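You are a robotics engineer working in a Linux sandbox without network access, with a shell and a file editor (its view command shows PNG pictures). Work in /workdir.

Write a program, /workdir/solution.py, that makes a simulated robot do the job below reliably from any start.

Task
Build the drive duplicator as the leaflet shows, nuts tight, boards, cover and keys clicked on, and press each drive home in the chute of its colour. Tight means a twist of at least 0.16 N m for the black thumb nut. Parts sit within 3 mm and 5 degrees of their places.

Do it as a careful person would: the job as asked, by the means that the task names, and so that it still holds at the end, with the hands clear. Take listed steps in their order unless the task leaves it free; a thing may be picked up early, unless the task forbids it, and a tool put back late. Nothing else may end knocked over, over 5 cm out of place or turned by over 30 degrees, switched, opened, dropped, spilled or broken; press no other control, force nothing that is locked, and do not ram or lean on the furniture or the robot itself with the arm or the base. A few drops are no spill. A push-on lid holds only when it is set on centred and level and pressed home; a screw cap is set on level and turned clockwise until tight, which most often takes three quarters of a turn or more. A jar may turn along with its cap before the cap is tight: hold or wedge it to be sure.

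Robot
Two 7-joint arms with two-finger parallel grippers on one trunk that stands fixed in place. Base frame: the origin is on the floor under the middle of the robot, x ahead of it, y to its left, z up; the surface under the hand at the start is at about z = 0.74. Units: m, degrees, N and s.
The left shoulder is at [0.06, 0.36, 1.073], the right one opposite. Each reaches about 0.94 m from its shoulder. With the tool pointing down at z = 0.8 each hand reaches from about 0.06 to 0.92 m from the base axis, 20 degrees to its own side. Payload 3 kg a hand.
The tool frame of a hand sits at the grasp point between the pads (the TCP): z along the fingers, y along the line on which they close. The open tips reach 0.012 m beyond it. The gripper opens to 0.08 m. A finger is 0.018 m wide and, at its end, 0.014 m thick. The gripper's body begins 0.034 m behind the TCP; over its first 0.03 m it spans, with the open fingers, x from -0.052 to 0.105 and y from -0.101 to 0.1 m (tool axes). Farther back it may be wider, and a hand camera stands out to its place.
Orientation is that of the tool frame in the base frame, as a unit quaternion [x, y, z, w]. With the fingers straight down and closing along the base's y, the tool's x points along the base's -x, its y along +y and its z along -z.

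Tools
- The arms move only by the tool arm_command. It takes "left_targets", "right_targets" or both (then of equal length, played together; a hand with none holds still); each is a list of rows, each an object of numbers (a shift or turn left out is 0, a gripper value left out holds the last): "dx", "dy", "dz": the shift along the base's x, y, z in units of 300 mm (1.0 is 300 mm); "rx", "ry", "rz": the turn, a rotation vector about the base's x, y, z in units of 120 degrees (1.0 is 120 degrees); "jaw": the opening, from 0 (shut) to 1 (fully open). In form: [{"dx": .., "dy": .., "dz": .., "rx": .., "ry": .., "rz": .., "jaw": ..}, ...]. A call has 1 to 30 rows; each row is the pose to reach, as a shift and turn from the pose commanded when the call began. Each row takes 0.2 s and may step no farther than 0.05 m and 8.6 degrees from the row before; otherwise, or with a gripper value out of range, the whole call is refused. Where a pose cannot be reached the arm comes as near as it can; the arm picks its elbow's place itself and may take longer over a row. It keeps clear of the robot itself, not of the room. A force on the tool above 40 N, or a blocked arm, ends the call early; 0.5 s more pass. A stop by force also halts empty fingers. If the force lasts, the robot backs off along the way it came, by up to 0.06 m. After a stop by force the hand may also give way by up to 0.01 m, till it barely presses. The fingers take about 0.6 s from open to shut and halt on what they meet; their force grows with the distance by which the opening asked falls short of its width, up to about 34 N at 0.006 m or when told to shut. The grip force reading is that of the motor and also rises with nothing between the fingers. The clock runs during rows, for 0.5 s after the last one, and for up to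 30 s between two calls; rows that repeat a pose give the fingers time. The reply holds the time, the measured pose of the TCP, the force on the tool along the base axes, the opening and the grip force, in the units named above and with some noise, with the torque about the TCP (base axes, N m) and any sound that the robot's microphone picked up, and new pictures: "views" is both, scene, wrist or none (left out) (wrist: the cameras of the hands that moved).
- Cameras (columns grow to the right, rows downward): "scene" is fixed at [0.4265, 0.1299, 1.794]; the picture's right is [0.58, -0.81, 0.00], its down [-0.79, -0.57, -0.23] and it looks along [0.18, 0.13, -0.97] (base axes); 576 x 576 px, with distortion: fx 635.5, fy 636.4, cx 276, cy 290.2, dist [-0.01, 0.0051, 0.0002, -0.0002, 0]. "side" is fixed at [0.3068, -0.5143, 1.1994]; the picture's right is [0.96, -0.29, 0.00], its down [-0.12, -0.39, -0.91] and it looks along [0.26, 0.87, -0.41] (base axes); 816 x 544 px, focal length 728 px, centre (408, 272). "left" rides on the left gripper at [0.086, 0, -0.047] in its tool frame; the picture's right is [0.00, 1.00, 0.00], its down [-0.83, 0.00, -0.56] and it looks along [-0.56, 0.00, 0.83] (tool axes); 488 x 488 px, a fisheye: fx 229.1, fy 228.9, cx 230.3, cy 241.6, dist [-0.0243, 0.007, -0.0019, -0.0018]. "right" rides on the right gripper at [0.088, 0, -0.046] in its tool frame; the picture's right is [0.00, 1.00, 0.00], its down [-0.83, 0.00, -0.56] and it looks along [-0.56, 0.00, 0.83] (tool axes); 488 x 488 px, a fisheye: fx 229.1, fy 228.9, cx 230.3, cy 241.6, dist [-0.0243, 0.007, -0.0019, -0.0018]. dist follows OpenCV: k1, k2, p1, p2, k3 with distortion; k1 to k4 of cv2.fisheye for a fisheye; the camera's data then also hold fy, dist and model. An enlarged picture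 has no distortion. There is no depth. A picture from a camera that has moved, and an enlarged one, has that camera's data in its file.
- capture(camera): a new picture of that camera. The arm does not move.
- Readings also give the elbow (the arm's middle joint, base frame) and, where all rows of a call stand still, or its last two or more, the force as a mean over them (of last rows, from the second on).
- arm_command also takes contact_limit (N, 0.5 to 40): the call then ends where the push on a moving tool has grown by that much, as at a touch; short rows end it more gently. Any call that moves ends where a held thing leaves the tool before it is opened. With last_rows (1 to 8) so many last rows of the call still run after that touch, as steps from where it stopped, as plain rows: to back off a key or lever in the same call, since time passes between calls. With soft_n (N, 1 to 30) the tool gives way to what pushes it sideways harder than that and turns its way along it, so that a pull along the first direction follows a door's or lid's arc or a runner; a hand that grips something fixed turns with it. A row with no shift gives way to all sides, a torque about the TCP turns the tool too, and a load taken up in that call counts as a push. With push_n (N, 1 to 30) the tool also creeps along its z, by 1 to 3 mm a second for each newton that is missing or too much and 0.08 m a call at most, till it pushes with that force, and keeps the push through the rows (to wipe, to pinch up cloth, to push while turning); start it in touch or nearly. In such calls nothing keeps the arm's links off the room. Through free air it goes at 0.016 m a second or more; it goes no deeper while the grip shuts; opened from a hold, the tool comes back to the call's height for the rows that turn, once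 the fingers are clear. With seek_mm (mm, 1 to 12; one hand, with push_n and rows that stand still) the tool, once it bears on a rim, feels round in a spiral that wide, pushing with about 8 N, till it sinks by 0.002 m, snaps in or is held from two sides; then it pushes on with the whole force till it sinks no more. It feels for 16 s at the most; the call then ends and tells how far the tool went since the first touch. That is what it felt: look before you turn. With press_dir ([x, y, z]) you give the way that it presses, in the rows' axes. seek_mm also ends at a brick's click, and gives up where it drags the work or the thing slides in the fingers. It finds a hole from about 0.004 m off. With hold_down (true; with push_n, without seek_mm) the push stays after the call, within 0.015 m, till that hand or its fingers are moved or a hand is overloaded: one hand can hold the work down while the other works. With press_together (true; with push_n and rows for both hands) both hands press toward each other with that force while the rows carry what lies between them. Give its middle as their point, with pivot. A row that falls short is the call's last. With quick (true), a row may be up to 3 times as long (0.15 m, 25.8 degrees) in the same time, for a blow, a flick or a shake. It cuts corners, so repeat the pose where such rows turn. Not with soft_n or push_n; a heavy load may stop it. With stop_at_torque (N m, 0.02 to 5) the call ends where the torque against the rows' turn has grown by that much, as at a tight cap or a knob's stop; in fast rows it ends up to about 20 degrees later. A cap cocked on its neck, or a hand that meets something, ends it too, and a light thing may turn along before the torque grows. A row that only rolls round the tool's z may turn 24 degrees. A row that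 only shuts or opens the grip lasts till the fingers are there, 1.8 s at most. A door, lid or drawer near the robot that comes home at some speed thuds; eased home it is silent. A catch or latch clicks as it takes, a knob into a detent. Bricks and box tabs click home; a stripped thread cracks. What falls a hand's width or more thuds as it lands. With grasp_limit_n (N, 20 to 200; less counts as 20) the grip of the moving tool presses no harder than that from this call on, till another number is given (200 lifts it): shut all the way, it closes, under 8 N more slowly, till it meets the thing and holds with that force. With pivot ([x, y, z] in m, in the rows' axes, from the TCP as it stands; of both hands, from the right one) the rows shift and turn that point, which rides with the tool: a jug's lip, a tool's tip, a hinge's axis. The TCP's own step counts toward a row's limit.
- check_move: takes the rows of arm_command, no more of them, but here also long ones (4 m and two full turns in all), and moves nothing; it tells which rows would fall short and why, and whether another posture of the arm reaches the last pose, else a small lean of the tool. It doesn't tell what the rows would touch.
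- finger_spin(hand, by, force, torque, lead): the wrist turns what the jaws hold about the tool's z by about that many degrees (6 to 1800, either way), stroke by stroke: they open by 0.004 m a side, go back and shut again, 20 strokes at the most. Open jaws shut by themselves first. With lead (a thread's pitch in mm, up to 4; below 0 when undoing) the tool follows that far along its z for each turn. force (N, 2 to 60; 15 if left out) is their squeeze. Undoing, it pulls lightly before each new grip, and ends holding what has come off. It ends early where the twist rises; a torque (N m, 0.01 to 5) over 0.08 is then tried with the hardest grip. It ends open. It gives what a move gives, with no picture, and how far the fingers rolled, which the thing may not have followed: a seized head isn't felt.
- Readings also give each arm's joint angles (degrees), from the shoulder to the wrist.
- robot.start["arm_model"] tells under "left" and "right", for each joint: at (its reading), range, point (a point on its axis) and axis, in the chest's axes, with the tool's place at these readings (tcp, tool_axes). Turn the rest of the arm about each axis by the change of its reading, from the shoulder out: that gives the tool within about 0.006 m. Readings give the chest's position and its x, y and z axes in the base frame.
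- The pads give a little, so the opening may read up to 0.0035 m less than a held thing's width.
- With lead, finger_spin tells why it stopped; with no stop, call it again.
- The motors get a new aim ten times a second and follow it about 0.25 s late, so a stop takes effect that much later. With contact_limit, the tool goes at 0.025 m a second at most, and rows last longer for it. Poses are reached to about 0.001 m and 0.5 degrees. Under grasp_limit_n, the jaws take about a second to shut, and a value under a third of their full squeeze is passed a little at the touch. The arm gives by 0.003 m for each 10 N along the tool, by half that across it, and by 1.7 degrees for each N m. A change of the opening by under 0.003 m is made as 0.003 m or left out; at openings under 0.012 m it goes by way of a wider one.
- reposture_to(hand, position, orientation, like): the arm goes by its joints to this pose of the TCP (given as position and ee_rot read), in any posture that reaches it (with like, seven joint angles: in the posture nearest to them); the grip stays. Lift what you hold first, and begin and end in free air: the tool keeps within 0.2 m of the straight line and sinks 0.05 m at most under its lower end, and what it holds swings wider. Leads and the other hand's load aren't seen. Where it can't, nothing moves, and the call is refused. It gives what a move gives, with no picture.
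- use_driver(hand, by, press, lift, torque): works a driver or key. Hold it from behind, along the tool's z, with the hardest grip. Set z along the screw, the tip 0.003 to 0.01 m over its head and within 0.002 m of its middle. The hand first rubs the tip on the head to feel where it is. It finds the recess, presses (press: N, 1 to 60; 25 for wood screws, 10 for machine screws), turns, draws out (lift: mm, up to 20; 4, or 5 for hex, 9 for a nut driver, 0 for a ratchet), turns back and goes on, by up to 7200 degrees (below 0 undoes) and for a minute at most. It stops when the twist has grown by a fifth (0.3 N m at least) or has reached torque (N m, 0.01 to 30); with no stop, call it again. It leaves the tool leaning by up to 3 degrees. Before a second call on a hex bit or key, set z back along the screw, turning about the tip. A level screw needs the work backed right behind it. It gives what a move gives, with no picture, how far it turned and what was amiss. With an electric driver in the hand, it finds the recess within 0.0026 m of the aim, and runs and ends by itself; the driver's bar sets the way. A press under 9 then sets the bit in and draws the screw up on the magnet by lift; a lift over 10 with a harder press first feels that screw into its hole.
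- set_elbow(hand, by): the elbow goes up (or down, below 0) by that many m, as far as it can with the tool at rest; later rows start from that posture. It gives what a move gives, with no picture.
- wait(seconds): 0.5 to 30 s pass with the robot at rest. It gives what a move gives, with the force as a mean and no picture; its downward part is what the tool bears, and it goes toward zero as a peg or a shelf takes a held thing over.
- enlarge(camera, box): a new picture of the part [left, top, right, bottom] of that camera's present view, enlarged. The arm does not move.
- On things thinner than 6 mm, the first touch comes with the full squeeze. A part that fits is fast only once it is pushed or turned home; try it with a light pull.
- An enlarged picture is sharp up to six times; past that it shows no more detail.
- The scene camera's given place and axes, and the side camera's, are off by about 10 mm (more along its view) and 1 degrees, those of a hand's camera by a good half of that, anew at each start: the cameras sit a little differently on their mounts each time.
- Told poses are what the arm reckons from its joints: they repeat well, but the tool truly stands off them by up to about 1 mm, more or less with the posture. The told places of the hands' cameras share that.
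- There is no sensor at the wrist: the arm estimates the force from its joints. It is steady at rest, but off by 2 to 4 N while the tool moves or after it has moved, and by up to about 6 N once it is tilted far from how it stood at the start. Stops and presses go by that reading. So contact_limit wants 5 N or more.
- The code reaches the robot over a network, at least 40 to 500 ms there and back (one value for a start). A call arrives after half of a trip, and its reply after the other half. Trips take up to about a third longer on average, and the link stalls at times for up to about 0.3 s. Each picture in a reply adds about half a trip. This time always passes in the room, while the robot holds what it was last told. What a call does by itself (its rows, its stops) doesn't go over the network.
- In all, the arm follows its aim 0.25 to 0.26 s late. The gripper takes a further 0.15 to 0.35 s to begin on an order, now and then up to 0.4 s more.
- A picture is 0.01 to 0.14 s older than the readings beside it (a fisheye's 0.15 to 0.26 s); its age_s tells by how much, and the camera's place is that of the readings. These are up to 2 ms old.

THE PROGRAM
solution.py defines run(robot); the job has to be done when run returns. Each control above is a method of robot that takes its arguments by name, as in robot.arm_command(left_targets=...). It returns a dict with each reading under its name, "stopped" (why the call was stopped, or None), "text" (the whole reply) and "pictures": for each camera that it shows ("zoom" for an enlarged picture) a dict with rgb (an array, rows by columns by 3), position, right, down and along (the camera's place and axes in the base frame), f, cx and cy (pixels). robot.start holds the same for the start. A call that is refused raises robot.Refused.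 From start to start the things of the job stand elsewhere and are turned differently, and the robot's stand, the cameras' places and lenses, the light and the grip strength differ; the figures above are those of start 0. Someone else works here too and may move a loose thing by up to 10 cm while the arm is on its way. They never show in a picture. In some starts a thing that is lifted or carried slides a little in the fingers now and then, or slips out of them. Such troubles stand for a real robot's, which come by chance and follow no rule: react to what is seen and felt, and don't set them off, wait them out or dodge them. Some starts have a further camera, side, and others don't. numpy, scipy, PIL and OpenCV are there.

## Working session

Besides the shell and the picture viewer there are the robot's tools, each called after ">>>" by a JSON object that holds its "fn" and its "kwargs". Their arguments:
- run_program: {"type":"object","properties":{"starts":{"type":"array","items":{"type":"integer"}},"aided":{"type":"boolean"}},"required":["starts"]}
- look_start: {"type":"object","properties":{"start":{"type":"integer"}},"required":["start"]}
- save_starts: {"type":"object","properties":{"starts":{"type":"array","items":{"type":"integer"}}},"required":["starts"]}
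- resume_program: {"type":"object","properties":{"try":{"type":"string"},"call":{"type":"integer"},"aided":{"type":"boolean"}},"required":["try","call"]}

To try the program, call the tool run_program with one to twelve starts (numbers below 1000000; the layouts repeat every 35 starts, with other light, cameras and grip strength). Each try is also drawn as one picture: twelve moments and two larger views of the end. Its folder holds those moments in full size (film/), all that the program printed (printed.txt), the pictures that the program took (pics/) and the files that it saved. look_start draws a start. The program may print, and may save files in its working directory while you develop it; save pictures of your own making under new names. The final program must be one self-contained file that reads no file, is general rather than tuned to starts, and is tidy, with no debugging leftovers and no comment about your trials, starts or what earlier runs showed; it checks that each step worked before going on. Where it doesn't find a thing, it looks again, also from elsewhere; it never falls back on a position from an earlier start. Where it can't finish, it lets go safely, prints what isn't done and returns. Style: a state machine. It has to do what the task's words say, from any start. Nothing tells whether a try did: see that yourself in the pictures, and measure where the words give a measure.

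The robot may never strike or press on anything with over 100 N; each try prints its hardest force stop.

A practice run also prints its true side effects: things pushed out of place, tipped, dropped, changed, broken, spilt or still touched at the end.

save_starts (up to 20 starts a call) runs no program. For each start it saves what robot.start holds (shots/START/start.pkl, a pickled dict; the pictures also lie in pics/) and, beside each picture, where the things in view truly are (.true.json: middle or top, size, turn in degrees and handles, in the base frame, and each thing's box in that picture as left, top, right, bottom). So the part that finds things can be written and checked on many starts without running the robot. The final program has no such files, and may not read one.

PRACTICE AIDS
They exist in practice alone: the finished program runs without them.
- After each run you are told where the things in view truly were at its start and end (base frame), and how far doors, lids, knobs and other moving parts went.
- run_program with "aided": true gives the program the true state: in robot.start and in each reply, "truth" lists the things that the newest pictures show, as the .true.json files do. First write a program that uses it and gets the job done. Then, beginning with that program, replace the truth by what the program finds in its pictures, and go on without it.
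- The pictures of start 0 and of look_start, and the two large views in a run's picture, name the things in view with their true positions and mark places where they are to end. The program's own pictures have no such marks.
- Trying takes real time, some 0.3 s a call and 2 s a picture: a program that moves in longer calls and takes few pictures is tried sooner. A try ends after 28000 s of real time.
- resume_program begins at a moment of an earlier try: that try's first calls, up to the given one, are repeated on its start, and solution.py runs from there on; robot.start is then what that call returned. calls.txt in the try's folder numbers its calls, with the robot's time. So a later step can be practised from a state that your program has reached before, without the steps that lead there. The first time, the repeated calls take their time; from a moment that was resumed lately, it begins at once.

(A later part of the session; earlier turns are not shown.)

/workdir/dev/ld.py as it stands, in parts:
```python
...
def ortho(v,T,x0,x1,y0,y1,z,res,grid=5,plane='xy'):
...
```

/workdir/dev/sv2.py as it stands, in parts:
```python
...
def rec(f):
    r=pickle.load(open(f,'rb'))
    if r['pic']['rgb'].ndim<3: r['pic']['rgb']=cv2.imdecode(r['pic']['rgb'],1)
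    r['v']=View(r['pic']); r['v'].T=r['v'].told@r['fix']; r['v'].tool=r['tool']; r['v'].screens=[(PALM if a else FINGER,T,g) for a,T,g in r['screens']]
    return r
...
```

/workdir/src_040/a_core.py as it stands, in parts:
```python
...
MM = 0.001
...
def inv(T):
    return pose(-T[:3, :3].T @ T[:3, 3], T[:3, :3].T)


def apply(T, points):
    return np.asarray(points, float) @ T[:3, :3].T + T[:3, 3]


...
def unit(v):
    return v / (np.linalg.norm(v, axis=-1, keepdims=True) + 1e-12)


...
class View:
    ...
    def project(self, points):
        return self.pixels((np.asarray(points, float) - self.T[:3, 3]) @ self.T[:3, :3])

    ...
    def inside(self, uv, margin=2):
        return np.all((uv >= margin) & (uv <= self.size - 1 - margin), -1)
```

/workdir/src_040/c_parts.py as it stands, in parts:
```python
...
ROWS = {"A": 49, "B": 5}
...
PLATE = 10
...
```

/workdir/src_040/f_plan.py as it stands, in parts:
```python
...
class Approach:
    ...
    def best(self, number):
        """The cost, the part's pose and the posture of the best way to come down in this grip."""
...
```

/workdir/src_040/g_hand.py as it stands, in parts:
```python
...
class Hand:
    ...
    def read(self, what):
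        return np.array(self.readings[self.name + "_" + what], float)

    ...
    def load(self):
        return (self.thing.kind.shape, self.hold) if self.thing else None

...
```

>>> {"fn": "run_program", "kwargs": {"starts": [106,111,116,118,123,124,127]}}

```text
start 106: the program ran to its end; ended at 2031 s after 1129 calls; force stops 0; side effects: none; picture: runs/041_start106/film.png
truly, at the start (base frame, m): duplicator base middle [0.68, 0.134, 0.759], turned -92.0 degrees; orange drive chute middle [0.81, 0.105, 0.766], turned -92.0 degrees; teal drive chute middle [0.868, 0.083, 0.766], turned -89.0 degrees; clamp bar middle [0.775, 0.327, 0.747], turned 164.0 degrees; clamp bar middle [0.824, 0.479, 0.747], turned -25.0 degrees; connector board middle [0.518, -0.105, 0.747], turned 140.0 degrees; target drive middle [0.809, -0.122, 0.817], turned -73.0 degrees; connector board middle [0.524, 0.032, 0.747], turned -107.0 degrees; source drive middle [0.858, -0.107, 0.817], turned -73.0 degrees; black thumb nut middle [0.719, -0.058, 0.746], turned -22.0 degrees; black thumb nut middle [0.814, -0.241, 0.746], turned 39.0 degrees; switch board middle [0.535, 0.313, 0.751], turned -155.0 degrees; display module middle [0.64, 0.418, 0.748], turned -58.0 degrees; switch cover middle [0.527, 0.185, 0.748], turned -90.0 degrees; white key cap middle [0.821, 0.375, 0.746], turned 112.0 degrees; red key cap middle [0.704, 0.338, 0.746], turned -166.0 degrees
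truly, at the end (base frame, m): duplicator base middle [0.68, 0.134, 0.759], turned -92.0 degrees; orange drive chute middle [0.685, 0.134, 0.776], turned -92.0 degrees; teal drive chute middle [0.729, 0.133, 0.776], turned -92.0 degrees; clamp bar middle [0.71, 0.22, 0.758], turned 88.0 degrees; clamp bar middle [0.705, 0.045, 0.758], turned 88.0 degrees; connector board middle [0.729, 0.132, 0.757], turned -92.0 degrees; target drive middle [0.685, 0.134, 0.832], turned -92.0 degrees; connector board middle [0.685, 0.134, 0.757], turned -92.0 degrees; source drive middle [0.729, 0.132, 0.832], turned -92.0 degrees; black thumb nut middle [0.71, 0.221, 0.772], turned -145.0 degrees; black thumb nut middle [0.704, 0.045, 0.772], turned 123.0 degrees; switch board middle [0.633, 0.136, 0.761], turned -92.0 degrees; display module middle [0.634, 0.17, 0.767], turned -92.0 degrees; switch cover middle [0.633, 0.136, 0.758], turned -92.0 degrees; white key cap middle [0.633, 0.134, 0.773], turned 21.0 degrees; red key cap middle [0.632, 0.11, 0.773], turned 148.0 degrees

start 111: the program ran to its end; ended at 1538 s after 1132 calls; force stops 0; side effects: none; picture: runs/041_start111/film.png
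truly, at the start (base frame, m): duplicator base middle [0.591, 0.118, 0.759], turned -95.0 degrees; orange drive chute middle [0.727, 0.111, 0.766], turned -83.0 degrees; teal drive chute middle [0.81, 0.119, 0.766], turned -79.0 degrees; clamp bar middle [0.814, 0.363, 0.747], turned -174.0 degrees; clamp bar middle [0.705, 0.264, 0.747], turned -75.0 degrees; connector board middle [0.564, -0.118, 0.747], turned 61.0 degrees; target drive middle [0.742, -0.098, 0.817], turned -94.0 degrees; connector board middle [0.439, 0.091, 0.747], turned -44.0 degrees; source drive middle [0.793, -0.102, 0.817], turned -94.0 degrees; black thumb nut middle [0.461, 0.017, 0.746], turned -126.0 degrees; black thumb nut middle [0.663, -0.144, 0.746], turned 114.0 degrees; switch board middle [0.385, 0.37, 0.751], turned -1.0 degrees; display module middle [0.745, 0.325, 0.748], turned -94.0 degrees; switch cover middle [0.572, 0.325, 0.748], turned 93.0 degrees; white key cap middle [0.638, -0.074, 0.746], turned 5.0 degrees; red key cap middle [0.416, 0.254, 0.746], turned -48.0 degrees
truly, at the end (base frame, m): duplicator base middle [0.588, 0.119, 0.759], turned -96.0 degrees; orange drive chute middle [0.593, 0.118, 0.776], turned -96.0 degrees; teal drive chute middle [0.637, 0.114, 0.776], turned 84.0 degrees; clamp bar middle [0.624, 0.203, 0.758], turned 84.0 degrees; clamp bar middle [0.605, 0.029, 0.758], turned -97.0 degrees; connector board middle [0.637, 0.113, 0.757], turned -96.0 degrees; target drive middle [0.593, 0.118, 0.832], turned -96.0 degrees; connector board middle [0.593, 0.118, 0.757], turned -96.0 degrees; source drive middle [0.637, 0.113, 0.832], turned -96.0 degrees; black thumb nut middle [0.605, 0.028, 0.772], turned -94.0 degrees; black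 thumb nut middle [0.624, 0.203, 0.772], turned -159.0 degrees; switch board middle [0.541, 0.124, 0.761], turned -96.0 degrees; display module middle [0.545, 0.158, 0.767], turned -96.0 degrees; switch cover middle [0.541, 0.124, 0.758], turned -96.0 degrees; white key cap middle [0.541, 0.122, 0.773], turned 78.0 degrees; red key cap middle [0.539, 0.098, 0.773], turned -132.0 degrees

start 116: the program ran to its end; ended at 1759 s after 1031 calls; force stops 0; side effects: none; picture: runs/041_start116/film.png
truly, at the start (base frame, m): duplicator base middle [0.666, 0.106, 0.759], turned -95.0 degrees; orange drive chute middle [0.812, 0.119, 0.766], turned -91.0 degrees; teal drive chute middle [0.871, 0.101, 0.766], turned -90.0 degrees; clamp bar middle [0.767, 0.28, 0.747], turned 162.0 degrees; clamp bar middle [0.535, 0.187, 0.747], turned 36.0 degrees; connector board middle [0.489, 0.075, 0.747], turned -87.0 degrees; target drive middle [0.803, -0.146, 0.817], turned -90.0 degrees; connector board middle [0.592, -0.134, 0.747], turned -151.0 degrees; source drive middle [0.855, -0.146, 0.817], turned -90.0 degrees; black thumb nut middle [0.616, -0.032, 0.746], turned 3.0 degrees; black thumb nut middle [0.682, -0.122, 0.746], turned -130.0 degrees; switch board middle [0.432, 0.249, 0.751], turned 135.0 degrees; display module middle [0.803, 0.369, 0.748], turned 138.0 degrees; switch cover middle [0.663, 0.322, 0.748], turned -87.0 degrees; white key cap middle [0.723, 0.497, 0.746], turned -86.0 degrees; red key cap middle [0.722, 0.293, 0.746], turned -31.0 degrees
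truly, at the end (base frame, m): duplicator base middle [0.665, 0.105, 0.759], turned -94.0 degrees; orange drive chute middle [0.67, 0.104, 0.776], turned -95.0 degrees; teal drive chute middle [0.714, 0.101, 0.776], turned -94.0 degrees; clamp bar middle [0.699, 0.19, 0.758], turned 85.0 degrees; clamp bar middle [0.686, 0.016, 0.758], turned 85.0 degrees; connector board middle [0.67, 0.105, 0.757], turned -94.0 degrees; target drive middle [0.67, 0.105, 0.832], turned -94.0 degrees; connector board middle [0.714, 0.101, 0.757], turned -94.0 degrees; source drive middle [0.714, 0.101, 0.832], turned -94.0 degrees; black thumb nut middle [0.699, 0.191, 0.772], turned -69.0 degrees; black thumb nut middle [0.686, 0.015, 0.772], turned -146.0 degrees; switch board middle [0.618, 0.108, 0.761], turned -94.0 degrees; display module middle [0.621, 0.142, 0.767], turned 86.0 degrees; switch cover middle [0.618, 0.108, 0.758], turned -94.0 degrees; white key cap middle [0.618, 0.106, 0.773], turned 110.0 degrees; red key cap middle [0.616, 0.082, 0.773], turned -28.0 degrees

start 118: the program ran to its end; ended at 1766 s after 1229 calls; force stops 0; side effects: none; picture: runs/041_start118/film.png
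truly, at the start (base frame, m): duplicator base middle [0.63, 0.149, 0.759], turned -87.0 degrees; orange drive chute middle [0.763, 0.108, 0.766], turned -92.0 degrees; teal drive chute middle [0.824, 0.151, 0.766], turned -89.0 degrees; clamp bar middle [0.775, 0.366, 0.747], turned -15.0 degrees; clamp bar middle [0.654, 0.549, 0.747], turned 49.0 degrees; connector board middle [0.443, 0.004, 0.747], turned -8.0 degrees; target drive middle [0.722, -0.132, 0.817], turned -73.0 degrees; connector board middle [0.607, -0.12, 0.747], turned 18.0 degrees; source drive middle [0.772, -0.117, 0.817], turned -73.0 degrees; black thumb nut middle [0.526, -0.026, 0.746], turned -148.0 degrees; black thumb nut middle [0.515, 0.183, 0.746], turned 148.0 degrees; switch board middle [0.497, 0.406, 0.751], turned -114.0 degrees; display module middle [0.72, 0.338, 0.748], turned -83.0 degrees; switch cover middle [0.605, 0.418, 0.748], turned -78.0 degrees; white key cap middle [0.45, 0.243, 0.746], turned -99.0 degrees; red key cap middle [0.446, 0.168, 0.746], turned 160.0 degrees
truly, at the end (base frame, m): duplicator base middle [0.628, 0.151, 0.759], turned -86.0 degrees; orange drive chute middle [0.633, 0.151, 0.776], turned -85.0 degrees; teal drive chute middle [0.677, 0.155, 0.776], turned -86.0 degrees; clamp bar middle [0.648, 0.24, 0.758], turned -85.0 degrees; clamp bar middle [0.662, 0.066, 0.758], turned 94.0 degrees; connector board middle [0.633, 0.151, 0.757], turned -85.0 degrees; target drive middle [0.633, 0.151, 0.832], turned -85.0 degrees; connector board middle [0.677, 0.155, 0.757], turned -85.0 degrees; source drive middle [0.677, 0.155, 0.832], turned -86.0 degrees; black thumb nut middle [0.648, 0.241, 0.772], turned -135.0 degrees; black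 thumb nut middle [0.662, 0.065, 0.772], turned -136.0 degrees; switch board middle [0.581, 0.147, 0.761], turned -85.0 degrees; display module middle [0.578, 0.181, 0.767], turned -86.0 degrees; switch cover middle [0.581, 0.147, 0.758], turned -85.0 degrees; white key cap middle [0.581, 0.145, 0.773], turned 145.0 degrees; red key cap middle [0.583, 0.121, 0.773], turned 91.0 degrees

start 123: the program ran to its end; ended at 1443 s after 1135 calls; force stops 0; side effects: none; picture: runs/041_start123/film.png
truly, at the start (base frame, m): duplicator base middle [0.615, 0.162, 0.759], turned -90.0 degrees; orange drive chute middle [0.745, 0.155, 0.766], turned -83.0 degrees; teal drive chute middle [0.814, 0.156, 0.766], turned -89.0 degrees; clamp bar middle [0.75, 0.309, 0.747], turned -9.0 degrees; clamp bar middle [0.77, 0.45, 0.747], turned 50.0 degrees; connector board middle [0.572, -0.05, 0.747], turned -106.0 degrees; target drive middle [0.737, -0.033, 0.817], turned -104.0 degrees; connector board middle [0.447, -0.091, 0.747], turned 174.0 degrees; source drive middle [0.787, -0.045, 0.817], turned -104.0 degrees; black thumb nut middle [0.639, -0.041, 0.746], turned 118.0 degrees; black thumb nut middle [0.449, -0.018, 0.746], turned -60.0 degrees; switch board middle [0.617, 0.337, 0.751], turned -10.0 degrees; display module middle [0.607, 0.412, 0.748], turned -90.0 degrees; switch cover middle [0.496, 0.453, 0.748], turned 83.0 degrees; white key cap middle [0.731, 0.37, 0.746], turned -152.0 degrees; red key cap middle [0.459, 0.128, 0.746], turned 160.0 degrees
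truly, at the end (base frame, m): duplicator base middle [0.615, 0.162, 0.759], turned -90.0 degrees; orange drive chute middle [0.62, 0.162, 0.776], turned -90.0 degrees; teal drive chute middle [0.664, 0.161, 0.776], turned -90.0 degrees; clamp bar middle [0.642, 0.25, 0.758], turned -91.0 degrees; clamp bar middle [0.641, 0.073, 0.758], turned -91.0 degrees; connector board middle [0.664, 0.161, 0.757], turned -90.0 degrees; target drive middle [0.62, 0.162, 0.832], turned -90.0 degrees; connector board middle [0.62, 0.162, 0.757], turned -90.0 degrees; source drive middle [0.664, 0.161, 0.832], turned -90.0 degrees; black thumb nut middle [0.642, 0.249, 0.772], turned -27.0 degrees; black thumb nut middle [0.642, 0.073, 0.772], turned -8.0 degrees; switch board middle [0.568, 0.162, 0.761], turned -90.0 degrees; display module middle [0.568, 0.196, 0.767], turned 90.0 degrees; switch cover middle [0.568, 0.162, 0.758], turned -90.0 degrees; white key cap middle [0.568, 0.16, 0.773], turned 94.0 degrees; red key cap middle [0.568, 0.136, 0.773], turned 156.0 degrees

start 124: the program ran to its end; ended at 1780 s after 1086 calls; force stops 0; side effects: none; picture: runs/041_start124/film.png
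truly, at the start (base frame, m): duplicator base middle [0.644, 0.121, 0.759], turned -92.0 degrees; orange drive chute middle [0.792, 0.095, 0.766], turned -94.0 degrees; teal drive chute middle [0.862, 0.083, 0.766], turned -89.0 degrees; clamp bar middle [0.846, 0.341, 0.747], turned -131.0 degrees; clamp bar middle [0.843, 0.44, 0.747], turned 95.0 degrees; connector board middle [0.628, -0.102, 0.747], turned -158.0 degrees; target drive middle [0.806, -0.1, 0.817], turned -93.0 degrees; connector board middle [0.491, -0.036, 0.747], turned 109.0 degrees; source drive middle [0.858, -0.103, 0.817], turned -93.0 degrees; black thumb nut middle [0.71, -0.178, 0.746], turned -21.0 degrees; black thumb nut middle [0.746, -0.049, 0.746], turned 136.0 degrees; switch board middle [0.499, 0.3, 0.751], turned -136.0 degrees; display module middle [0.836, 0.233, 0.748], turned 162.0 degrees; switch cover middle [0.667, 0.275, 0.748], turned -175.0 degrees; white key cap middle [0.522, 0.154, 0.746], turned -84.0 degrees; red key cap middle [0.627, 0.359, 0.746], turned -162.0 degrees
truly, at the end (base frame, m): duplicator base middle [0.645, 0.121, 0.759], turned -92.0 degrees; orange drive chute middle [0.65, 0.121, 0.776], turned -92.0 degrees; teal drive chute middle [0.694, 0.119, 0.776], turned -92.0 degrees; clamp bar middle [0.669, 0.032, 0.758], turned -93.0 degrees; clamp bar middle [0.675, 0.207, 0.758], turned -93.0 degrees; connector board middle [0.65, 0.121, 0.757], turned -92.0 degrees; target drive middle [0.65, 0.121, 0.832], turned -92.0 degrees; connector board middle [0.694, 0.119, 0.757], turned -92.0 degrees; source drive middle [0.694, 0.119, 0.832], turned -92.0 degrees; black thumb nut middle [0.675, 0.208, 0.772], turned -67.0 degrees; black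 thumb nut middle [0.668, 0.032, 0.772], turned 161.0 degrees; switch board middle [0.598, 0.123, 0.761], turned -92.0 degrees; display module middle [0.599, 0.157, 0.767], turned 87.0 degrees; switch cover middle [0.598, 0.123, 0.758], turned -92.0 degrees; white key cap middle [0.598, 0.121, 0.773], turned 171.0 degrees; red key cap middle [0.597, 0.097, 0.773], turned 150.0 degrees

start 127: the program ran to its end; ended at 1427 s after 1090 calls; force stops 0; side effects: none; picture: runs/041_start127/film.png
truly, at the start (base frame, m): duplicator base middle [0.444, 0.168, 0.759], turned -173.0 degrees; orange drive chute middle [0.75, 0.15, 0.766], turned -82.0 degrees; teal drive chute middle [0.83, 0.166, 0.766], turned -92.0 degrees; clamp bar middle [0.602, 0.229, 0.747], turned -16.0 degrees; clamp bar middle [0.749, 0.333, 0.747], turned -119.0 degrees; connector board middle [0.499, -0.044, 0.747], turned 78.0 degrees; target drive middle [0.762, -0.029, 0.817], turned -102.0 degrees; connector board middle [0.677, 0.17, 0.747], turned 79.0 degrees; source drive middle [0.813, -0.04, 0.817], turned -102.0 degrees; black thumb nut middle [0.595, 0.088, 0.746], turned -21.0 degrees; black thumb nut middle [0.615, 0.032, 0.746], turned 15.0 degrees; switch board middle [0.413, 0.444, 0.751], turned 18.0 degrees; display module middle [0.759, 0.472, 0.748], turned 1.0 degrees; switch cover middle [0.557, 0.409, 0.748], turned 52.0 degrees; white key cap middle [0.653, 0.304, 0.746], turned -152.0 degrees; red key cap middle [0.416, 0.308, 0.746], turned -8.0 degrees
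truly, at the end (base frame, m): duplicator base middle [0.443, 0.167, 0.759], turned -173.0 degrees; orange drive chute middle [0.444, 0.162, 0.776], turned -173.0 degrees; teal drive chute middle [0.45, 0.118, 0.776], turned -173.0 degrees; clamp bar middle [0.359, 0.13, 0.758], turned 6.0 degrees; clamp bar middle [0.533, 0.151, 0.758], turned 6.0 degrees; connector board middle [0.444, 0.162, 0.757], turned -173.0 degrees; target drive middle [0.444, 0.162, 0.832], turned -173.0 degrees; connector board middle [0.449, 0.119, 0.757], turned -173.0 degrees; source drive middle [0.449, 0.119, 0.832], turned -173.0 degrees; black thumb nut middle [0.534, 0.151, 0.772], turned -76.0 degrees; black thumb nut middle [0.359, 0.13, 0.772], turned 149.0 degrees; switch board middle [0.437, 0.214, 0.761], turned -173.0 degrees; display module middle [0.471, 0.218, 0.767], turned -173.0 degrees; switch cover middle [0.437, 0.214, 0.758], turned -173.0 degrees; white key cap middle [0.435, 0.214, 0.773], turned 155.0 degrees; red key cap middle [0.412, 0.211, 0.773], turned -7.0 degrees
```

```bash
cd /workdir; for d in runs/041_*; do echo "== $d: $(cat $d/printed.txt | cut -c1-300)"; done; ls runs/041_start106 runs/041_start106/film; ls runs/041_start106/pics | tail -4; sed -n '1,3p;400,404p' runs/041_start106/calls.txt | cut -c1-300; grep -o -h -E "stopped[^;]{0,70}" runs/041_*/calls.txt | sed -E 's/[0-9.]+/N/g' | sort | uniq -c | sort -rn | head
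```

```text
== runs/041_start106: 
== runs/041_start111: 
== runs/041_start116: 
== runs/041_start118: 
== runs/041_start123: 
== runs/041_start124: 
== runs/041_start127: 
runs/041_start106:
calls.txt
film
film.png
pics
printed.txt
solution.py

runs/041_start106/film:
00_0s.png
01_48s.png
02_105s.png
03_169s.png
04_298s.png
05_461s.png
06_708s.png
07_872s.png
08_1078s.png
09_1327s.png
10_1718s.png
11_2031s.png
998_zoom.json
998_zoom.png
999_zoom.json
999_zoom.png
1 2.2 s reposture_to
2 4.7 s reposture_to
3 6.5 s reposture_to
400 644.5 s arm_command
401 645.7 s arm_command
402 647.1 s arm_command
403 648.6 s wait
404 649.1 s enlarge
```

```bash
cd /workdir; cat > dev/ends.py <<'E'
import sys,glob,json,os,re,cv2,numpy as np
run=int(sys.argv[1]); ims=[]
for d in sorted(glob.glob(f'/workdir/runs/{run:03d}_start*'),key=lambda d:int(d.split('start')[1])):
    fs=sorted(glob.glob(d+'/pics/*_zoom.png'),key=lambda f:int(os.path.basename(f).split('_')[0]))
    def yellow(f):
        h=cv2.cvtColor(cv2.imread(f),cv2.COLOR_BGR2HSV); return ((h[...,0]>20)&(h[...,0]<34)&(h[...,1]>140)&(h[...,2]>110)).mean()
    last=cv2.imread(sorted(glob.glob(d+'/film/11_*.png'))[0])
    a=cv2.resize(cv2.imread(fs[-1]),(300,300),interpolation=cv2.INTER_AREA)
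    ys=fs[-60:]; k=max(range(len(ys)),key=lambda i:(0.002<yellow(ys[i]))*i)
    b=cv2.resize(cv2.imread(ys[k]),(300,300),interpolation=cv2.INTER_AREA)
    c=cv2.resize(last[130:490,100:460],(300,300),interpolation=cv2.INTER_AREA)
    im=np.vstack([c,b]); cv2.putText(im,d.split('start')[1],(3,18),0,0.7,(255,0,255),2); ims.append(im)
    calls=open(d+'/calls.txt').read(); print(d,'scene pics',len(glob.glob(d+'/pics/*_scene.png')),'calls',calls.count('\n'))
while len(ims)%4: ims.append(np.zeros_like(ims[0]))
cv2.imwrite('/workdir/v/a.png',np.vstack([np.hstack(ims[i:i+4]) for i in range(0,len(ims),4)]))
E
python3 dev/ends.py 41
```

```text
/workdir/runs/041_start106 scene pics 4 calls 1129
/workdir/runs/041_start111 scene pics 3 calls 1132
/workdir/runs/041_start116 scene pics 2 calls 1031
/workdir/runs/041_start118 scene pics 4 calls 1229
/workdir/runs/041_start123 scene pics 3 calls 1135
/workdir/runs/041_start124 scene pics 2 calls 1086
/workdir/runs/041_start127 scene pics 2 calls 1090
```

View /workdir/v/a.png

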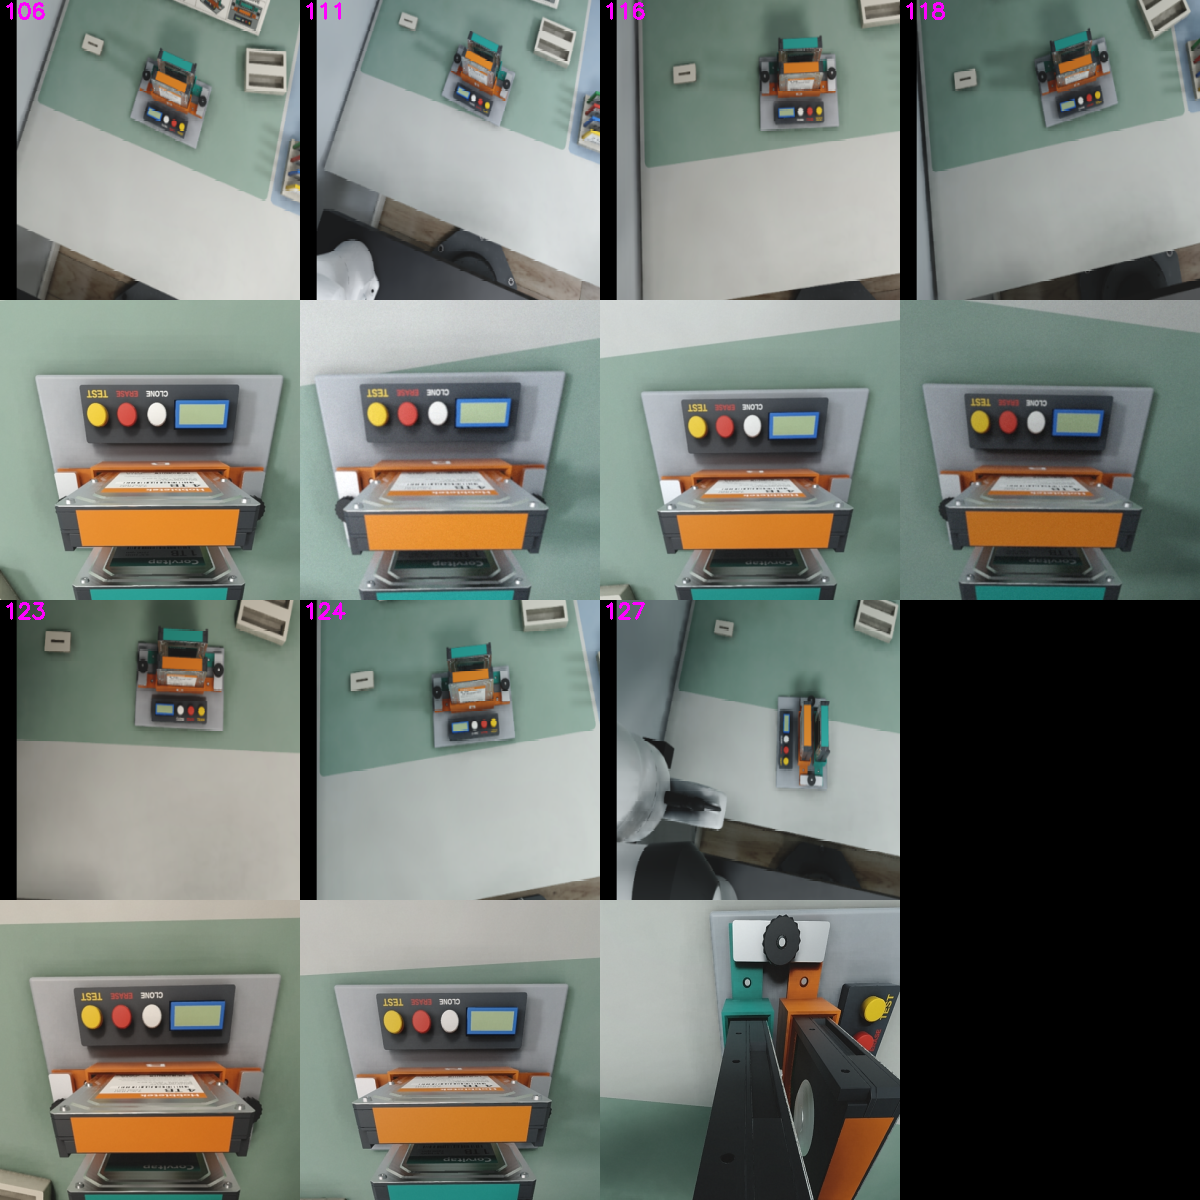

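```bash
cd /workdir; cat > /tmp/d.py <<'E'
exec(open('/workdir/dev/sv2.py').read())
rows=[]
for n in (67,55,45):
    D=f'/workdir/runs/040_start{n}/'
    C=pickle.load(open(sorted(glob.glob(D+'cell*.pkl'))[-1],'rb')); B=C['things'][0][1]
    fs=[f for f in sorted(glob.glob(D+'p[0-9]*.pkl')) if int(os.path.basename(f)[1:4])>150]
    R=[rec(f) for f in fs]; row=[]
    for y,side in ((ROWS['B']-17.5,-1),(ROWS['A']+17.5,1)):
        p=apply(B,np.array([[-15,y,PLATE+20],[15,y,PLATE+50]])*MM); best=(0,None)
        for r in R:
            v=r['v']; d=unit(apply(inv(B),v.T[:3,3])-np.array([0,y,PLATE+35])*MM)
            if v.inside(v.project(p)).all():
                s=side*d[1]*np.linalg.norm(np.diff(v.project(p),axis=0))
                if s>best[0]: best=(s,v)
        im=ortho(best[1],B,-60,60,PLATE,PLATE+55,y,0.25,grid=0,plane='xz') if best[1] else np.zeros((220,480,3),np.uint8)
        row.append(lab(cv2.resize(im,(480,220)),(n,side)))
    rows.append(np.hstack(row))
cv2.imwrite('v/a.png',np.vstack(rows))
E
python3 /tmp/d.py
```

```text
(no output)
```

View /workdir/v/a.png

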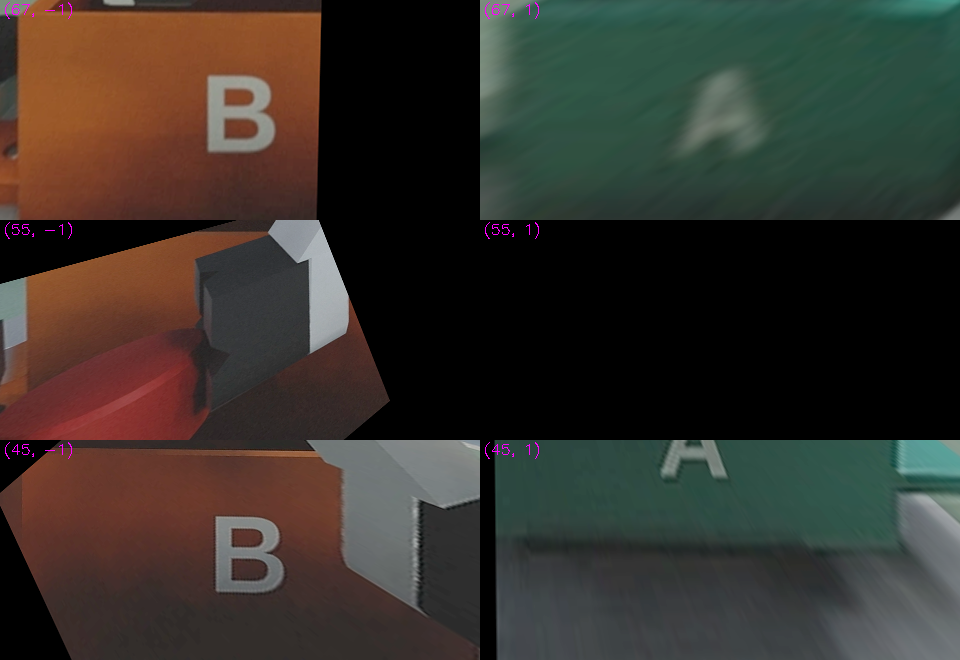

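>>> {"fn": "run_program", "kwargs": {"starts": [130,131,134,136,138,142,143]}}

```text
start 130: the program ran to its end; ended at 1633 s after 1107 calls; force stops 0; side effects: none; picture: runs/042_start130/film.png
truly, at the start (base frame, m): duplicator base middle [0.6, 0.088, 0.759], turned -88.0 degrees; orange drive chute middle [0.755, 0.102, 0.766], turned -90.0 degrees; teal drive chute middle [0.822, 0.127, 0.766], turned -89.0 degrees; clamp bar middle [0.798, 0.361, 0.747], turned 155.0 degrees; clamp bar middle [0.402, 0.305, 0.747], turned -154.0 degrees; connector board middle [0.484, -0.156, 0.747], turned -174.0 degrees; target drive middle [0.745, -0.089, 0.817], turned -78.0 degrees; connector board middle [0.393, 0.033, 0.747], turned -28.0 degrees; source drive middle [0.796, -0.078, 0.817], turned -78.0 degrees; black thumb nut middle [0.728, 0.313, 0.746], turned -126.0 degrees; black thumb nut middle [0.83, -0.201, 0.746], turned -17.0 degrees; switch board middle [0.481, 0.44, 0.751], turned -124.0 degrees; display module middle [0.596, 0.4, 0.748], turned -67.0 degrees; switch cover middle [0.63, 0.297, 0.748], turned -131.0 degrees; white key cap middle [0.478, 0.198, 0.746], turned -87.0 degrees; red key cap middle [0.465, 0.159, 0.746], turned 107.0 degrees
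truly, at the end (base frame, m): duplicator base middle [0.599, 0.088, 0.759], turned -87.0 degrees; orange drive chute middle [0.604, 0.088, 0.776], turned -87.0 degrees; teal drive chute middle [0.648, 0.091, 0.776], turned 93.0 degrees; clamp bar middle [0.622, 0.177, 0.758], turned 93.0 degrees; clamp bar middle [0.629, 0.001, 0.758], turned -88.0 degrees; connector board middle [0.648, 0.09, 0.757], turned -87.0 degrees; target drive middle [0.604, 0.088, 0.832], turned -87.0 degrees; connector board middle [0.604, 0.088, 0.757], turned -87.0 degrees; source drive middle [0.648, 0.09, 0.832], turned -87.0 degrees; black thumb nut middle [0.622, 0.177, 0.772], turned -163.0 degrees; black thumb nut middle [0.63, 0.001, 0.772], turned 72.0 degrees; switch board middle [0.552, 0.086, 0.761], turned -87.0 degrees; display module middle [0.551, 0.12, 0.767], turned -87.0 degrees; switch cover middle [0.552, 0.086, 0.758], turned -88.0 degrees; white key cap middle [0.552, 0.084, 0.773], turned 6.0 degrees; red key cap middle [0.553, 0.06, 0.773], turned 167.0 degrees

start 131: the program ran to its end; ended at 1470 s after 1060 calls; force stops 0; side effects: none; picture: runs/042_start131/film.png
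truly, at the start (base frame, m): duplicator base middle [0.659, 0.169, 0.759], turned -90.0 degrees; orange drive chute middle [0.792, 0.204, 0.766], turned -84.0 degrees; teal drive chute middle [0.882, 0.156, 0.766], turned -90.0 degrees; clamp bar middle [0.83, 0.358, 0.747], turned -107.0 degrees; clamp bar middle [0.425, 0.242, 0.747], turned 65.0 degrees; connector board middle [0.658, -0.13, 0.747], turned -174.0 degrees; target drive middle [0.772, -0.126, 0.817], turned -58.0 degrees; connector board middle [0.425, 0.053, 0.747], turned -3.0 degrees; source drive middle [0.817, -0.098, 0.817], turned -58.0 degrees; black thumb nut middle [0.486, 0.144, 0.746], turned 141.0 degrees; black thumb nut middle [0.585, -0.047, 0.746], turned -50.0 degrees; switch board middle [0.543, 0.342, 0.751], turned 160.0 degrees; display module middle [0.73, 0.379, 0.748], turned 28.0 degrees; switch cover middle [0.624, 0.43, 0.748], turned -166.0 degrees; white key cap middle [0.723, 0.325, 0.746], turned -82.0 degrees; red key cap middle [0.679, 0.036, 0.746], turned -87.0 degrees
truly, at the end (base frame, m): duplicator base middle [0.659, 0.169, 0.759], turned -90.0 degrees; orange drive chute middle [0.664, 0.169, 0.776], turned -90.0 degrees; teal drive chute middle [0.708, 0.169, 0.776], turned 90.0 degrees; clamp bar middle [0.686, 0.256, 0.758], turned -89.0 degrees; clamp bar middle [0.686, 0.082, 0.758], turned 89.0 degrees; connector board middle [0.708, 0.169, 0.757], turned -90.0 degrees; target drive middle [0.664, 0.169, 0.832], turned -90.0 degrees; connector board middle [0.664, 0.169, 0.757], turned -90.0 degrees; source drive middle [0.708, 0.169, 0.832], turned -90.0 degrees; black thumb nut middle [0.687, 0.081, 0.772], turned -174.0 degrees; black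 thumb nut middle [0.685, 0.257, 0.772], turned -71.0 degrees; switch board middle [0.612, 0.168, 0.761], turned -90.0 degrees; display module middle [0.612, 0.202, 0.767], turned 90.0 degrees; switch cover middle [0.612, 0.168, 0.758], turned -90.0 degrees; white key cap middle [0.612, 0.166, 0.773], turned -63.0 degrees; red key cap middle [0.612, 0.142, 0.773], turned 163.0 degrees

start 134: the program ran to its end; ended at 1782 s after 1129 calls; force stops 0; side effects: none; picture: runs/042_start134/film.png
truly, at the start (base frame, m): duplicator base middle [0.6, 0.095, 0.759], turned -83.0 degrees; orange drive chute middle [0.747, 0.154, 0.766], turned -86.0 degrees; teal drive chute middle [0.814, 0.101, 0.766], turned -95.0 degrees; clamp bar middle [0.476, 0.43, 0.747], turned 68.0 degrees; clamp bar middle [0.793, 0.316, 0.747], turned -148.0 degrees; connector board middle [0.45, 0.174, 0.747], turned 141.0 degrees; target drive middle [0.778, -0.08, 0.817], turned -91.0 degrees; connector board middle [0.437, -0.081, 0.747], turned -84.0 degrees; source drive middle [0.83, -0.081, 0.817], turned -91.0 degrees; black thumb nut middle [0.518, -0.08, 0.746], turned -34.0 degrees; black thumb nut middle [0.705, -0.149, 0.746], turned 44.0 degrees; switch board middle [0.429, 0.319, 0.751], turned -5.0 degrees; display module middle [0.673, 0.33, 0.748], turned 89.0 degrees; switch cover middle [0.621, 0.324, 0.748], turned -87.0 degrees; white key cap middle [0.692, 0.26, 0.746], turned -96.0 degrees; red key cap middle [0.71, 0.325, 0.746], turned 104.0 degrees
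truly, at the end (base frame, m): duplicator base middle [0.602, 0.095, 0.759], turned -83.0 degrees; orange drive chute middle [0.607, 0.095, 0.776], turned -83.0 degrees; teal drive chute middle [0.651, 0.1, 0.776], turned 97.0 degrees; clamp bar middle [0.639, 0.01, 0.758], turned -84.0 degrees; clamp bar middle [0.619, 0.185, 0.758], turned -84.0 degrees; connector board middle [0.651, 0.1, 0.757], turned -83.0 degrees; target drive middle [0.607, 0.095, 0.832], turned -83.0 degrees; connector board middle [0.607, 0.095, 0.757], turned -83.0 degrees; source drive middle [0.651, 0.1, 0.832], turned -84.0 degrees; black thumb nut middle [0.618, 0.185, 0.772], turned 7.0 degrees; black thumb nut middle [0.639, 0.01, 0.772], turned 59.0 degrees; switch board middle [0.555, 0.089, 0.761], turned -84.0 degrees; display module middle [0.551, 0.123, 0.767], turned -83.0 degrees; switch cover middle [0.555, 0.089, 0.758], turned -83.0 degrees; white key cap middle [0.555, 0.087, 0.773], turned -6.0 degrees; red key cap middle [0.558, 0.063, 0.773], turned -174.0 degrees

start 136: the program ran to its end; ended at 1652 s after 1132 calls; force stops 0; side effects: none; picture: runs/042_start136/film.png
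truly, at the start (base frame, m): duplicator base middle [0.537, 0.086, 0.759], turned 3.0 degrees; orange drive chute middle [0.798, 0.078, 0.766], turned 88.0 degrees; teal drive chute middle [0.87, 0.112, 0.766], turned -89.0 degrees; clamp bar middle [0.859, 0.274, 0.747], turned -42.0 degrees; clamp bar middle [0.937, 0.402, 0.747], turned -148.0 degrees; connector board middle [0.542, -0.043, 0.747], turned 8.0 degrees; target drive middle [0.815, -0.122, 0.817], turned -89.0 degrees; connector board middle [0.532, -0.113, 0.747], turned -32.0 degrees; source drive middle [0.867, -0.122, 0.817], turned -89.0 degrees; black thumb nut middle [0.645, -0.075, 0.746], turned -117.0 degrees; black thumb nut middle [0.696, -0.123, 0.746], turned 36.0 degrees; switch board middle [0.526, 0.351, 0.751], turned -160.0 degrees; display module middle [0.729, 0.168, 0.748], turned -92.0 degrees; switch cover middle [0.631, 0.268, 0.748], turned -10.0 degrees; white key cap middle [0.737, 0.1, 0.746], turned 70.0 degrees; red key cap middle [0.653, 0.205, 0.746], turned -103.0 degrees
truly, at the end (base frame, m): duplicator base middle [0.536, 0.088, 0.759], turned 2.0 degrees; orange drive chute middle [0.536, 0.093, 0.776], turned -178.0 degrees; teal drive chute middle [0.535, 0.137, 0.776], turned 2.0 degrees; clamp bar middle [0.623, 0.118, 0.758], turned -179.0 degrees; clamp bar middle [0.448, 0.112, 0.758], turned -178.0 degrees; connector board middle [0.536, 0.093, 0.757], turned 3.0 degrees; target drive middle [0.536, 0.093, 0.832], turned 2.0 degrees; connector board middle [0.534, 0.137, 0.757], turned 2.0 degrees; source drive middle [0.534, 0.137, 0.832], turned 2.0 degrees; black thumb nut middle [0.623, 0.118, 0.772], turned 3.0 degrees; black thumb nut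 middle [0.447, 0.111, 0.772], turned 135.0 degrees; switch board middle [0.538, 0.041, 0.761], turned 2.0 degrees; display module middle [0.504, 0.04, 0.767], turned 2.0 degrees; switch cover middle [0.538, 0.041, 0.758], turned 2.0 degrees; white key cap middle [0.54, 0.041, 0.773], turned -117.0 degrees; red key cap middle [0.564, 0.042, 0.773], turned 60.0 degrees

start 138: the program ran to its end; ended at 1737 s after 1137 calls; force stops 0; side effects: none; picture: runs/042_start138/film.png
truly, at the start (base frame, m): duplicator base middle [0.687, 0.228, 0.759], turned -92.0 degrees; orange drive chute middle [0.816, 0.233, 0.766], turned -88.0 degrees; teal drive chute middle [0.872, 0.2, 0.766], turned -90.0 degrees; clamp bar middle [0.58, 0.578, 0.747], turned -44.0 degrees; clamp bar middle [0.804, 0.399, 0.747], turned 140.0 degrees; connector board middle [0.482, 0.041, 0.747], turned 78.0 degrees; target drive middle [0.711, -0.003, 0.817], turned -105.0 degrees; connector board middle [0.539, -0.049, 0.747], turned 83.0 degrees; source drive middle [0.761, -0.017, 0.817], turned -105.0 degrees; black thumb nut middle [0.575, 0.242, 0.746], turned -170.0 degrees; black thumb nut middle [0.578, 0.058, 0.746], turned -172.0 degrees; switch board middle [0.457, 0.401, 0.751], turned 162.0 degrees; display module middle [0.576, 0.429, 0.748], turned 62.0 degrees; switch cover middle [0.661, 0.459, 0.748], turned -95.0 degrees; white key cap middle [0.555, 0.292, 0.746], turned 45.0 degrees; red key cap middle [0.599, 0.37, 0.746], turned 63.0 degrees
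truly, at the end (base frame, m): duplicator base middle [0.687, 0.228, 0.759], turned -92.0 degrees; orange drive chute middle [0.692, 0.228, 0.776], turned -92.0 degrees; teal drive chute middle [0.736, 0.226, 0.776], turned -92.0 degrees; clamp bar middle [0.711, 0.14, 0.758], turned 86.0 degrees; clamp bar middle [0.718, 0.315, 0.758], turned 88.0 degrees; connector board middle [0.692, 0.228, 0.757], turned -93.0 degrees; target drive middle [0.692, 0.228, 0.832], turned -92.0 degrees; connector board middle [0.736, 0.226, 0.757], turned -92.0 degrees; source drive middle [0.736, 0.226, 0.832], turned -92.0 degrees; black thumb nut middle [0.711, 0.139, 0.772], turned -10.0 degrees; black thumb nut middle [0.718, 0.315, 0.772], turned 12.0 degrees; switch board middle [0.64, 0.23, 0.761], turned -92.0 degrees; display module middle [0.642, 0.264, 0.767], turned -93.0 degrees; switch cover middle [0.64, 0.23, 0.758], turned -92.0 degrees; white key cap middle [0.64, 0.228, 0.773], turned -87.0 degrees; red key cap middle [0.639, 0.204, 0.773], turned -39.0 degrees

start 142: the program ran to its end; ended at 1620 s after 1175 calls; force stops 0; side effects: none; picture: runs/042_start142/film.png
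truly, at the start (base frame, m): duplicator base middle [0.66, 0.134, 0.759], turned -94.0 degrees; orange drive chute middle [0.809, 0.097, 0.766], turned -83.0 degrees; teal drive chute middle [0.871, 0.102, 0.766], turned -90.0 degrees; clamp bar middle [0.86, 0.409, 0.747], turned -99.0 degrees; clamp bar middle [0.793, 0.249, 0.747], turned 149.0 degrees; connector board middle [0.557, -0.074, 0.747], turned -166.0 degrees; target drive middle [0.816, -0.09, 0.817], turned -83.0 degrees; connector board middle [0.821, -0.216, 0.747], turned -79.0 degrees; source drive middle [0.868, -0.084, 0.817], turned -83.0 degrees; black thumb nut middle [0.641, -0.069, 0.746], turned -179.0 degrees; black thumb nut middle [0.505, 0.099, 0.746], turned 31.0 degrees; switch board middle [0.487, 0.408, 0.751], turned -178.0 degrees; display module middle [0.458, 0.344, 0.748], turned -176.0 degrees; switch cover middle [0.629, 0.355, 0.748], turned -106.0 degrees; white key cap middle [0.77, 0.322, 0.746], turned -93.0 degrees; red key cap middle [0.514, 0.22, 0.746], turned 166.0 degrees
truly, at the end (base frame, m): duplicator base middle [0.658, 0.134, 0.759], turned -94.0 degrees; orange drive chute middle [0.663, 0.134, 0.776], turned -94.0 degrees; teal drive chute middle [0.707, 0.131, 0.776], turned -94.0 degrees; clamp bar middle [0.679, 0.045, 0.758], turned -94.0 degrees; clamp bar middle [0.69, 0.22, 0.758], turned -95.0 degrees; connector board middle [0.663, 0.134, 0.757], turned -94.0 degrees; target drive middle [0.663, 0.134, 0.832], turned -93.0 degrees; connector board middle [0.707, 0.131, 0.757], turned -94.0 degrees; source drive middle [0.707, 0.131, 0.832], turned -94.0 degrees; black thumb nut middle [0.69, 0.22, 0.772], turned 2.0 degrees; black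 thumb nut middle [0.679, 0.045, 0.772], turned -132.0 degrees; switch board middle [0.611, 0.137, 0.761], turned -94.0 degrees; display module middle [0.613, 0.171, 0.767], turned 86.0 degrees; switch cover middle [0.611, 0.137, 0.758], turned -94.0 degrees; white key cap middle [0.611, 0.135, 0.773], turned 114.0 degrees; red key cap middle [0.609, 0.111, 0.773], turned 60.0 degrees

start 143: the program ran to its end; ended at 1586 s after 1116 calls; force stops 0; side effects: none; picture: runs/042_start143/film.png
truly, at the start (base frame, m): duplicator base middle [0.628, 0.144, 0.759], turned 98.0 degrees; orange drive chute middle [0.767, 0.166, 0.766], turned -98.0 degrees; teal drive chute middle [0.835, 0.192, 0.766], turned -92.0 degrees; clamp bar middle [0.647, 0.307, 0.747], turned 111.0 degrees; clamp bar middle [0.413, 0.336, 0.747], turned 164.0 degrees; connector board middle [0.49, 0.084, 0.747], turned 89.0 degrees; target drive middle [0.759, -0.029, 0.817], turned -84.0 degrees; connector board middle [0.465, -0.117, 0.747], turned -73.0 degrees; source drive middle [0.811, -0.023, 0.817], turned -84.0 degrees; black thumb nut middle [0.678, -0.032, 0.746], turned 41.0 degrees; black thumb nut middle [0.388, 0.052, 0.746], turned 99.0 degrees; switch board middle [0.576, 0.426, 0.751], turned 11.0 degrees; display module middle [0.655, 0.532, 0.748], turned -170.0 degrees; switch cover middle [0.433, 0.265, 0.748], turned 1.0 degrees; white key cap middle [0.813, 0.332, 0.746], turned -114.0 degrees; red key cap middle [0.735, 0.345, 0.746], turned 131.0 degrees
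truly, at the end (base frame, m): duplicator base middle [0.625, 0.143, 0.759], turned 97.0 degrees; orange drive chute middle [0.62, 0.143, 0.776], turned -83.0 degrees; teal drive chute middle [0.577, 0.137, 0.776], turned 97.0 degrees; clamp bar middle [0.61, 0.052, 0.758], turned 97.0 degrees; clamp bar middle [0.587, 0.227, 0.758], turned -83.0 degrees; connector board middle [0.576, 0.137, 0.757], turned 97.0 degrees; target drive middle [0.62, 0.143, 0.832], turned 97.0 degrees; connector board middle [0.62, 0.143, 0.757], turned 97.0 degrees; source drive middle [0.577, 0.137, 0.833], turned 97.0 degrees; black thumb nut middle [0.587, 0.227, 0.772], turned -128.0 degrees; black thumb nut middle [0.609, 0.053, 0.772], turned -57.0 degrees; switch board middle [0.672, 0.149, 0.761], turned 97.0 degrees; display module middle [0.676, 0.115, 0.767], turned 98.0 degrees; switch cover middle [0.672, 0.149, 0.758], turned 97.0 degrees; white key cap middle [0.671, 0.151, 0.773], turned 133.0 degrees; red key cap middle [0.668, 0.175, 0.773], turned -47.0 degrees
```

```bash
cd /workdir; for d in runs/042_*; do echo "== $d: $(cat $d/printed.txt | cut -c1-300)"; done; python3 dev/ends.py 42; cmp solution.py runs/042_start130/solution.py && cmp solution.py runs/041_start106/solution.py && echo same
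```

```text
== runs/042_start130: 
== runs/042_start131: 
== runs/042_start134: 
== runs/042_start136: 
== runs/042_start138: 
== runs/042_start142: 
== runs/042_start143: 
/workdir/runs/042_start130 scene pics 4 calls 1107
/workdir/runs/042_start131 scene pics 3 calls 1060
/workdir/runs/042_start134 scene pics 2 calls 1129
/workdir/runs/042_start136 scene pics 3 calls 1132
/workdir/runs/042_start138 scene pics 3 calls 1137
/workdir/runs/042_start142 scene pics 3 calls 1175
/workdir/runs/042_start143 scene pics 2 calls 1115
same
```

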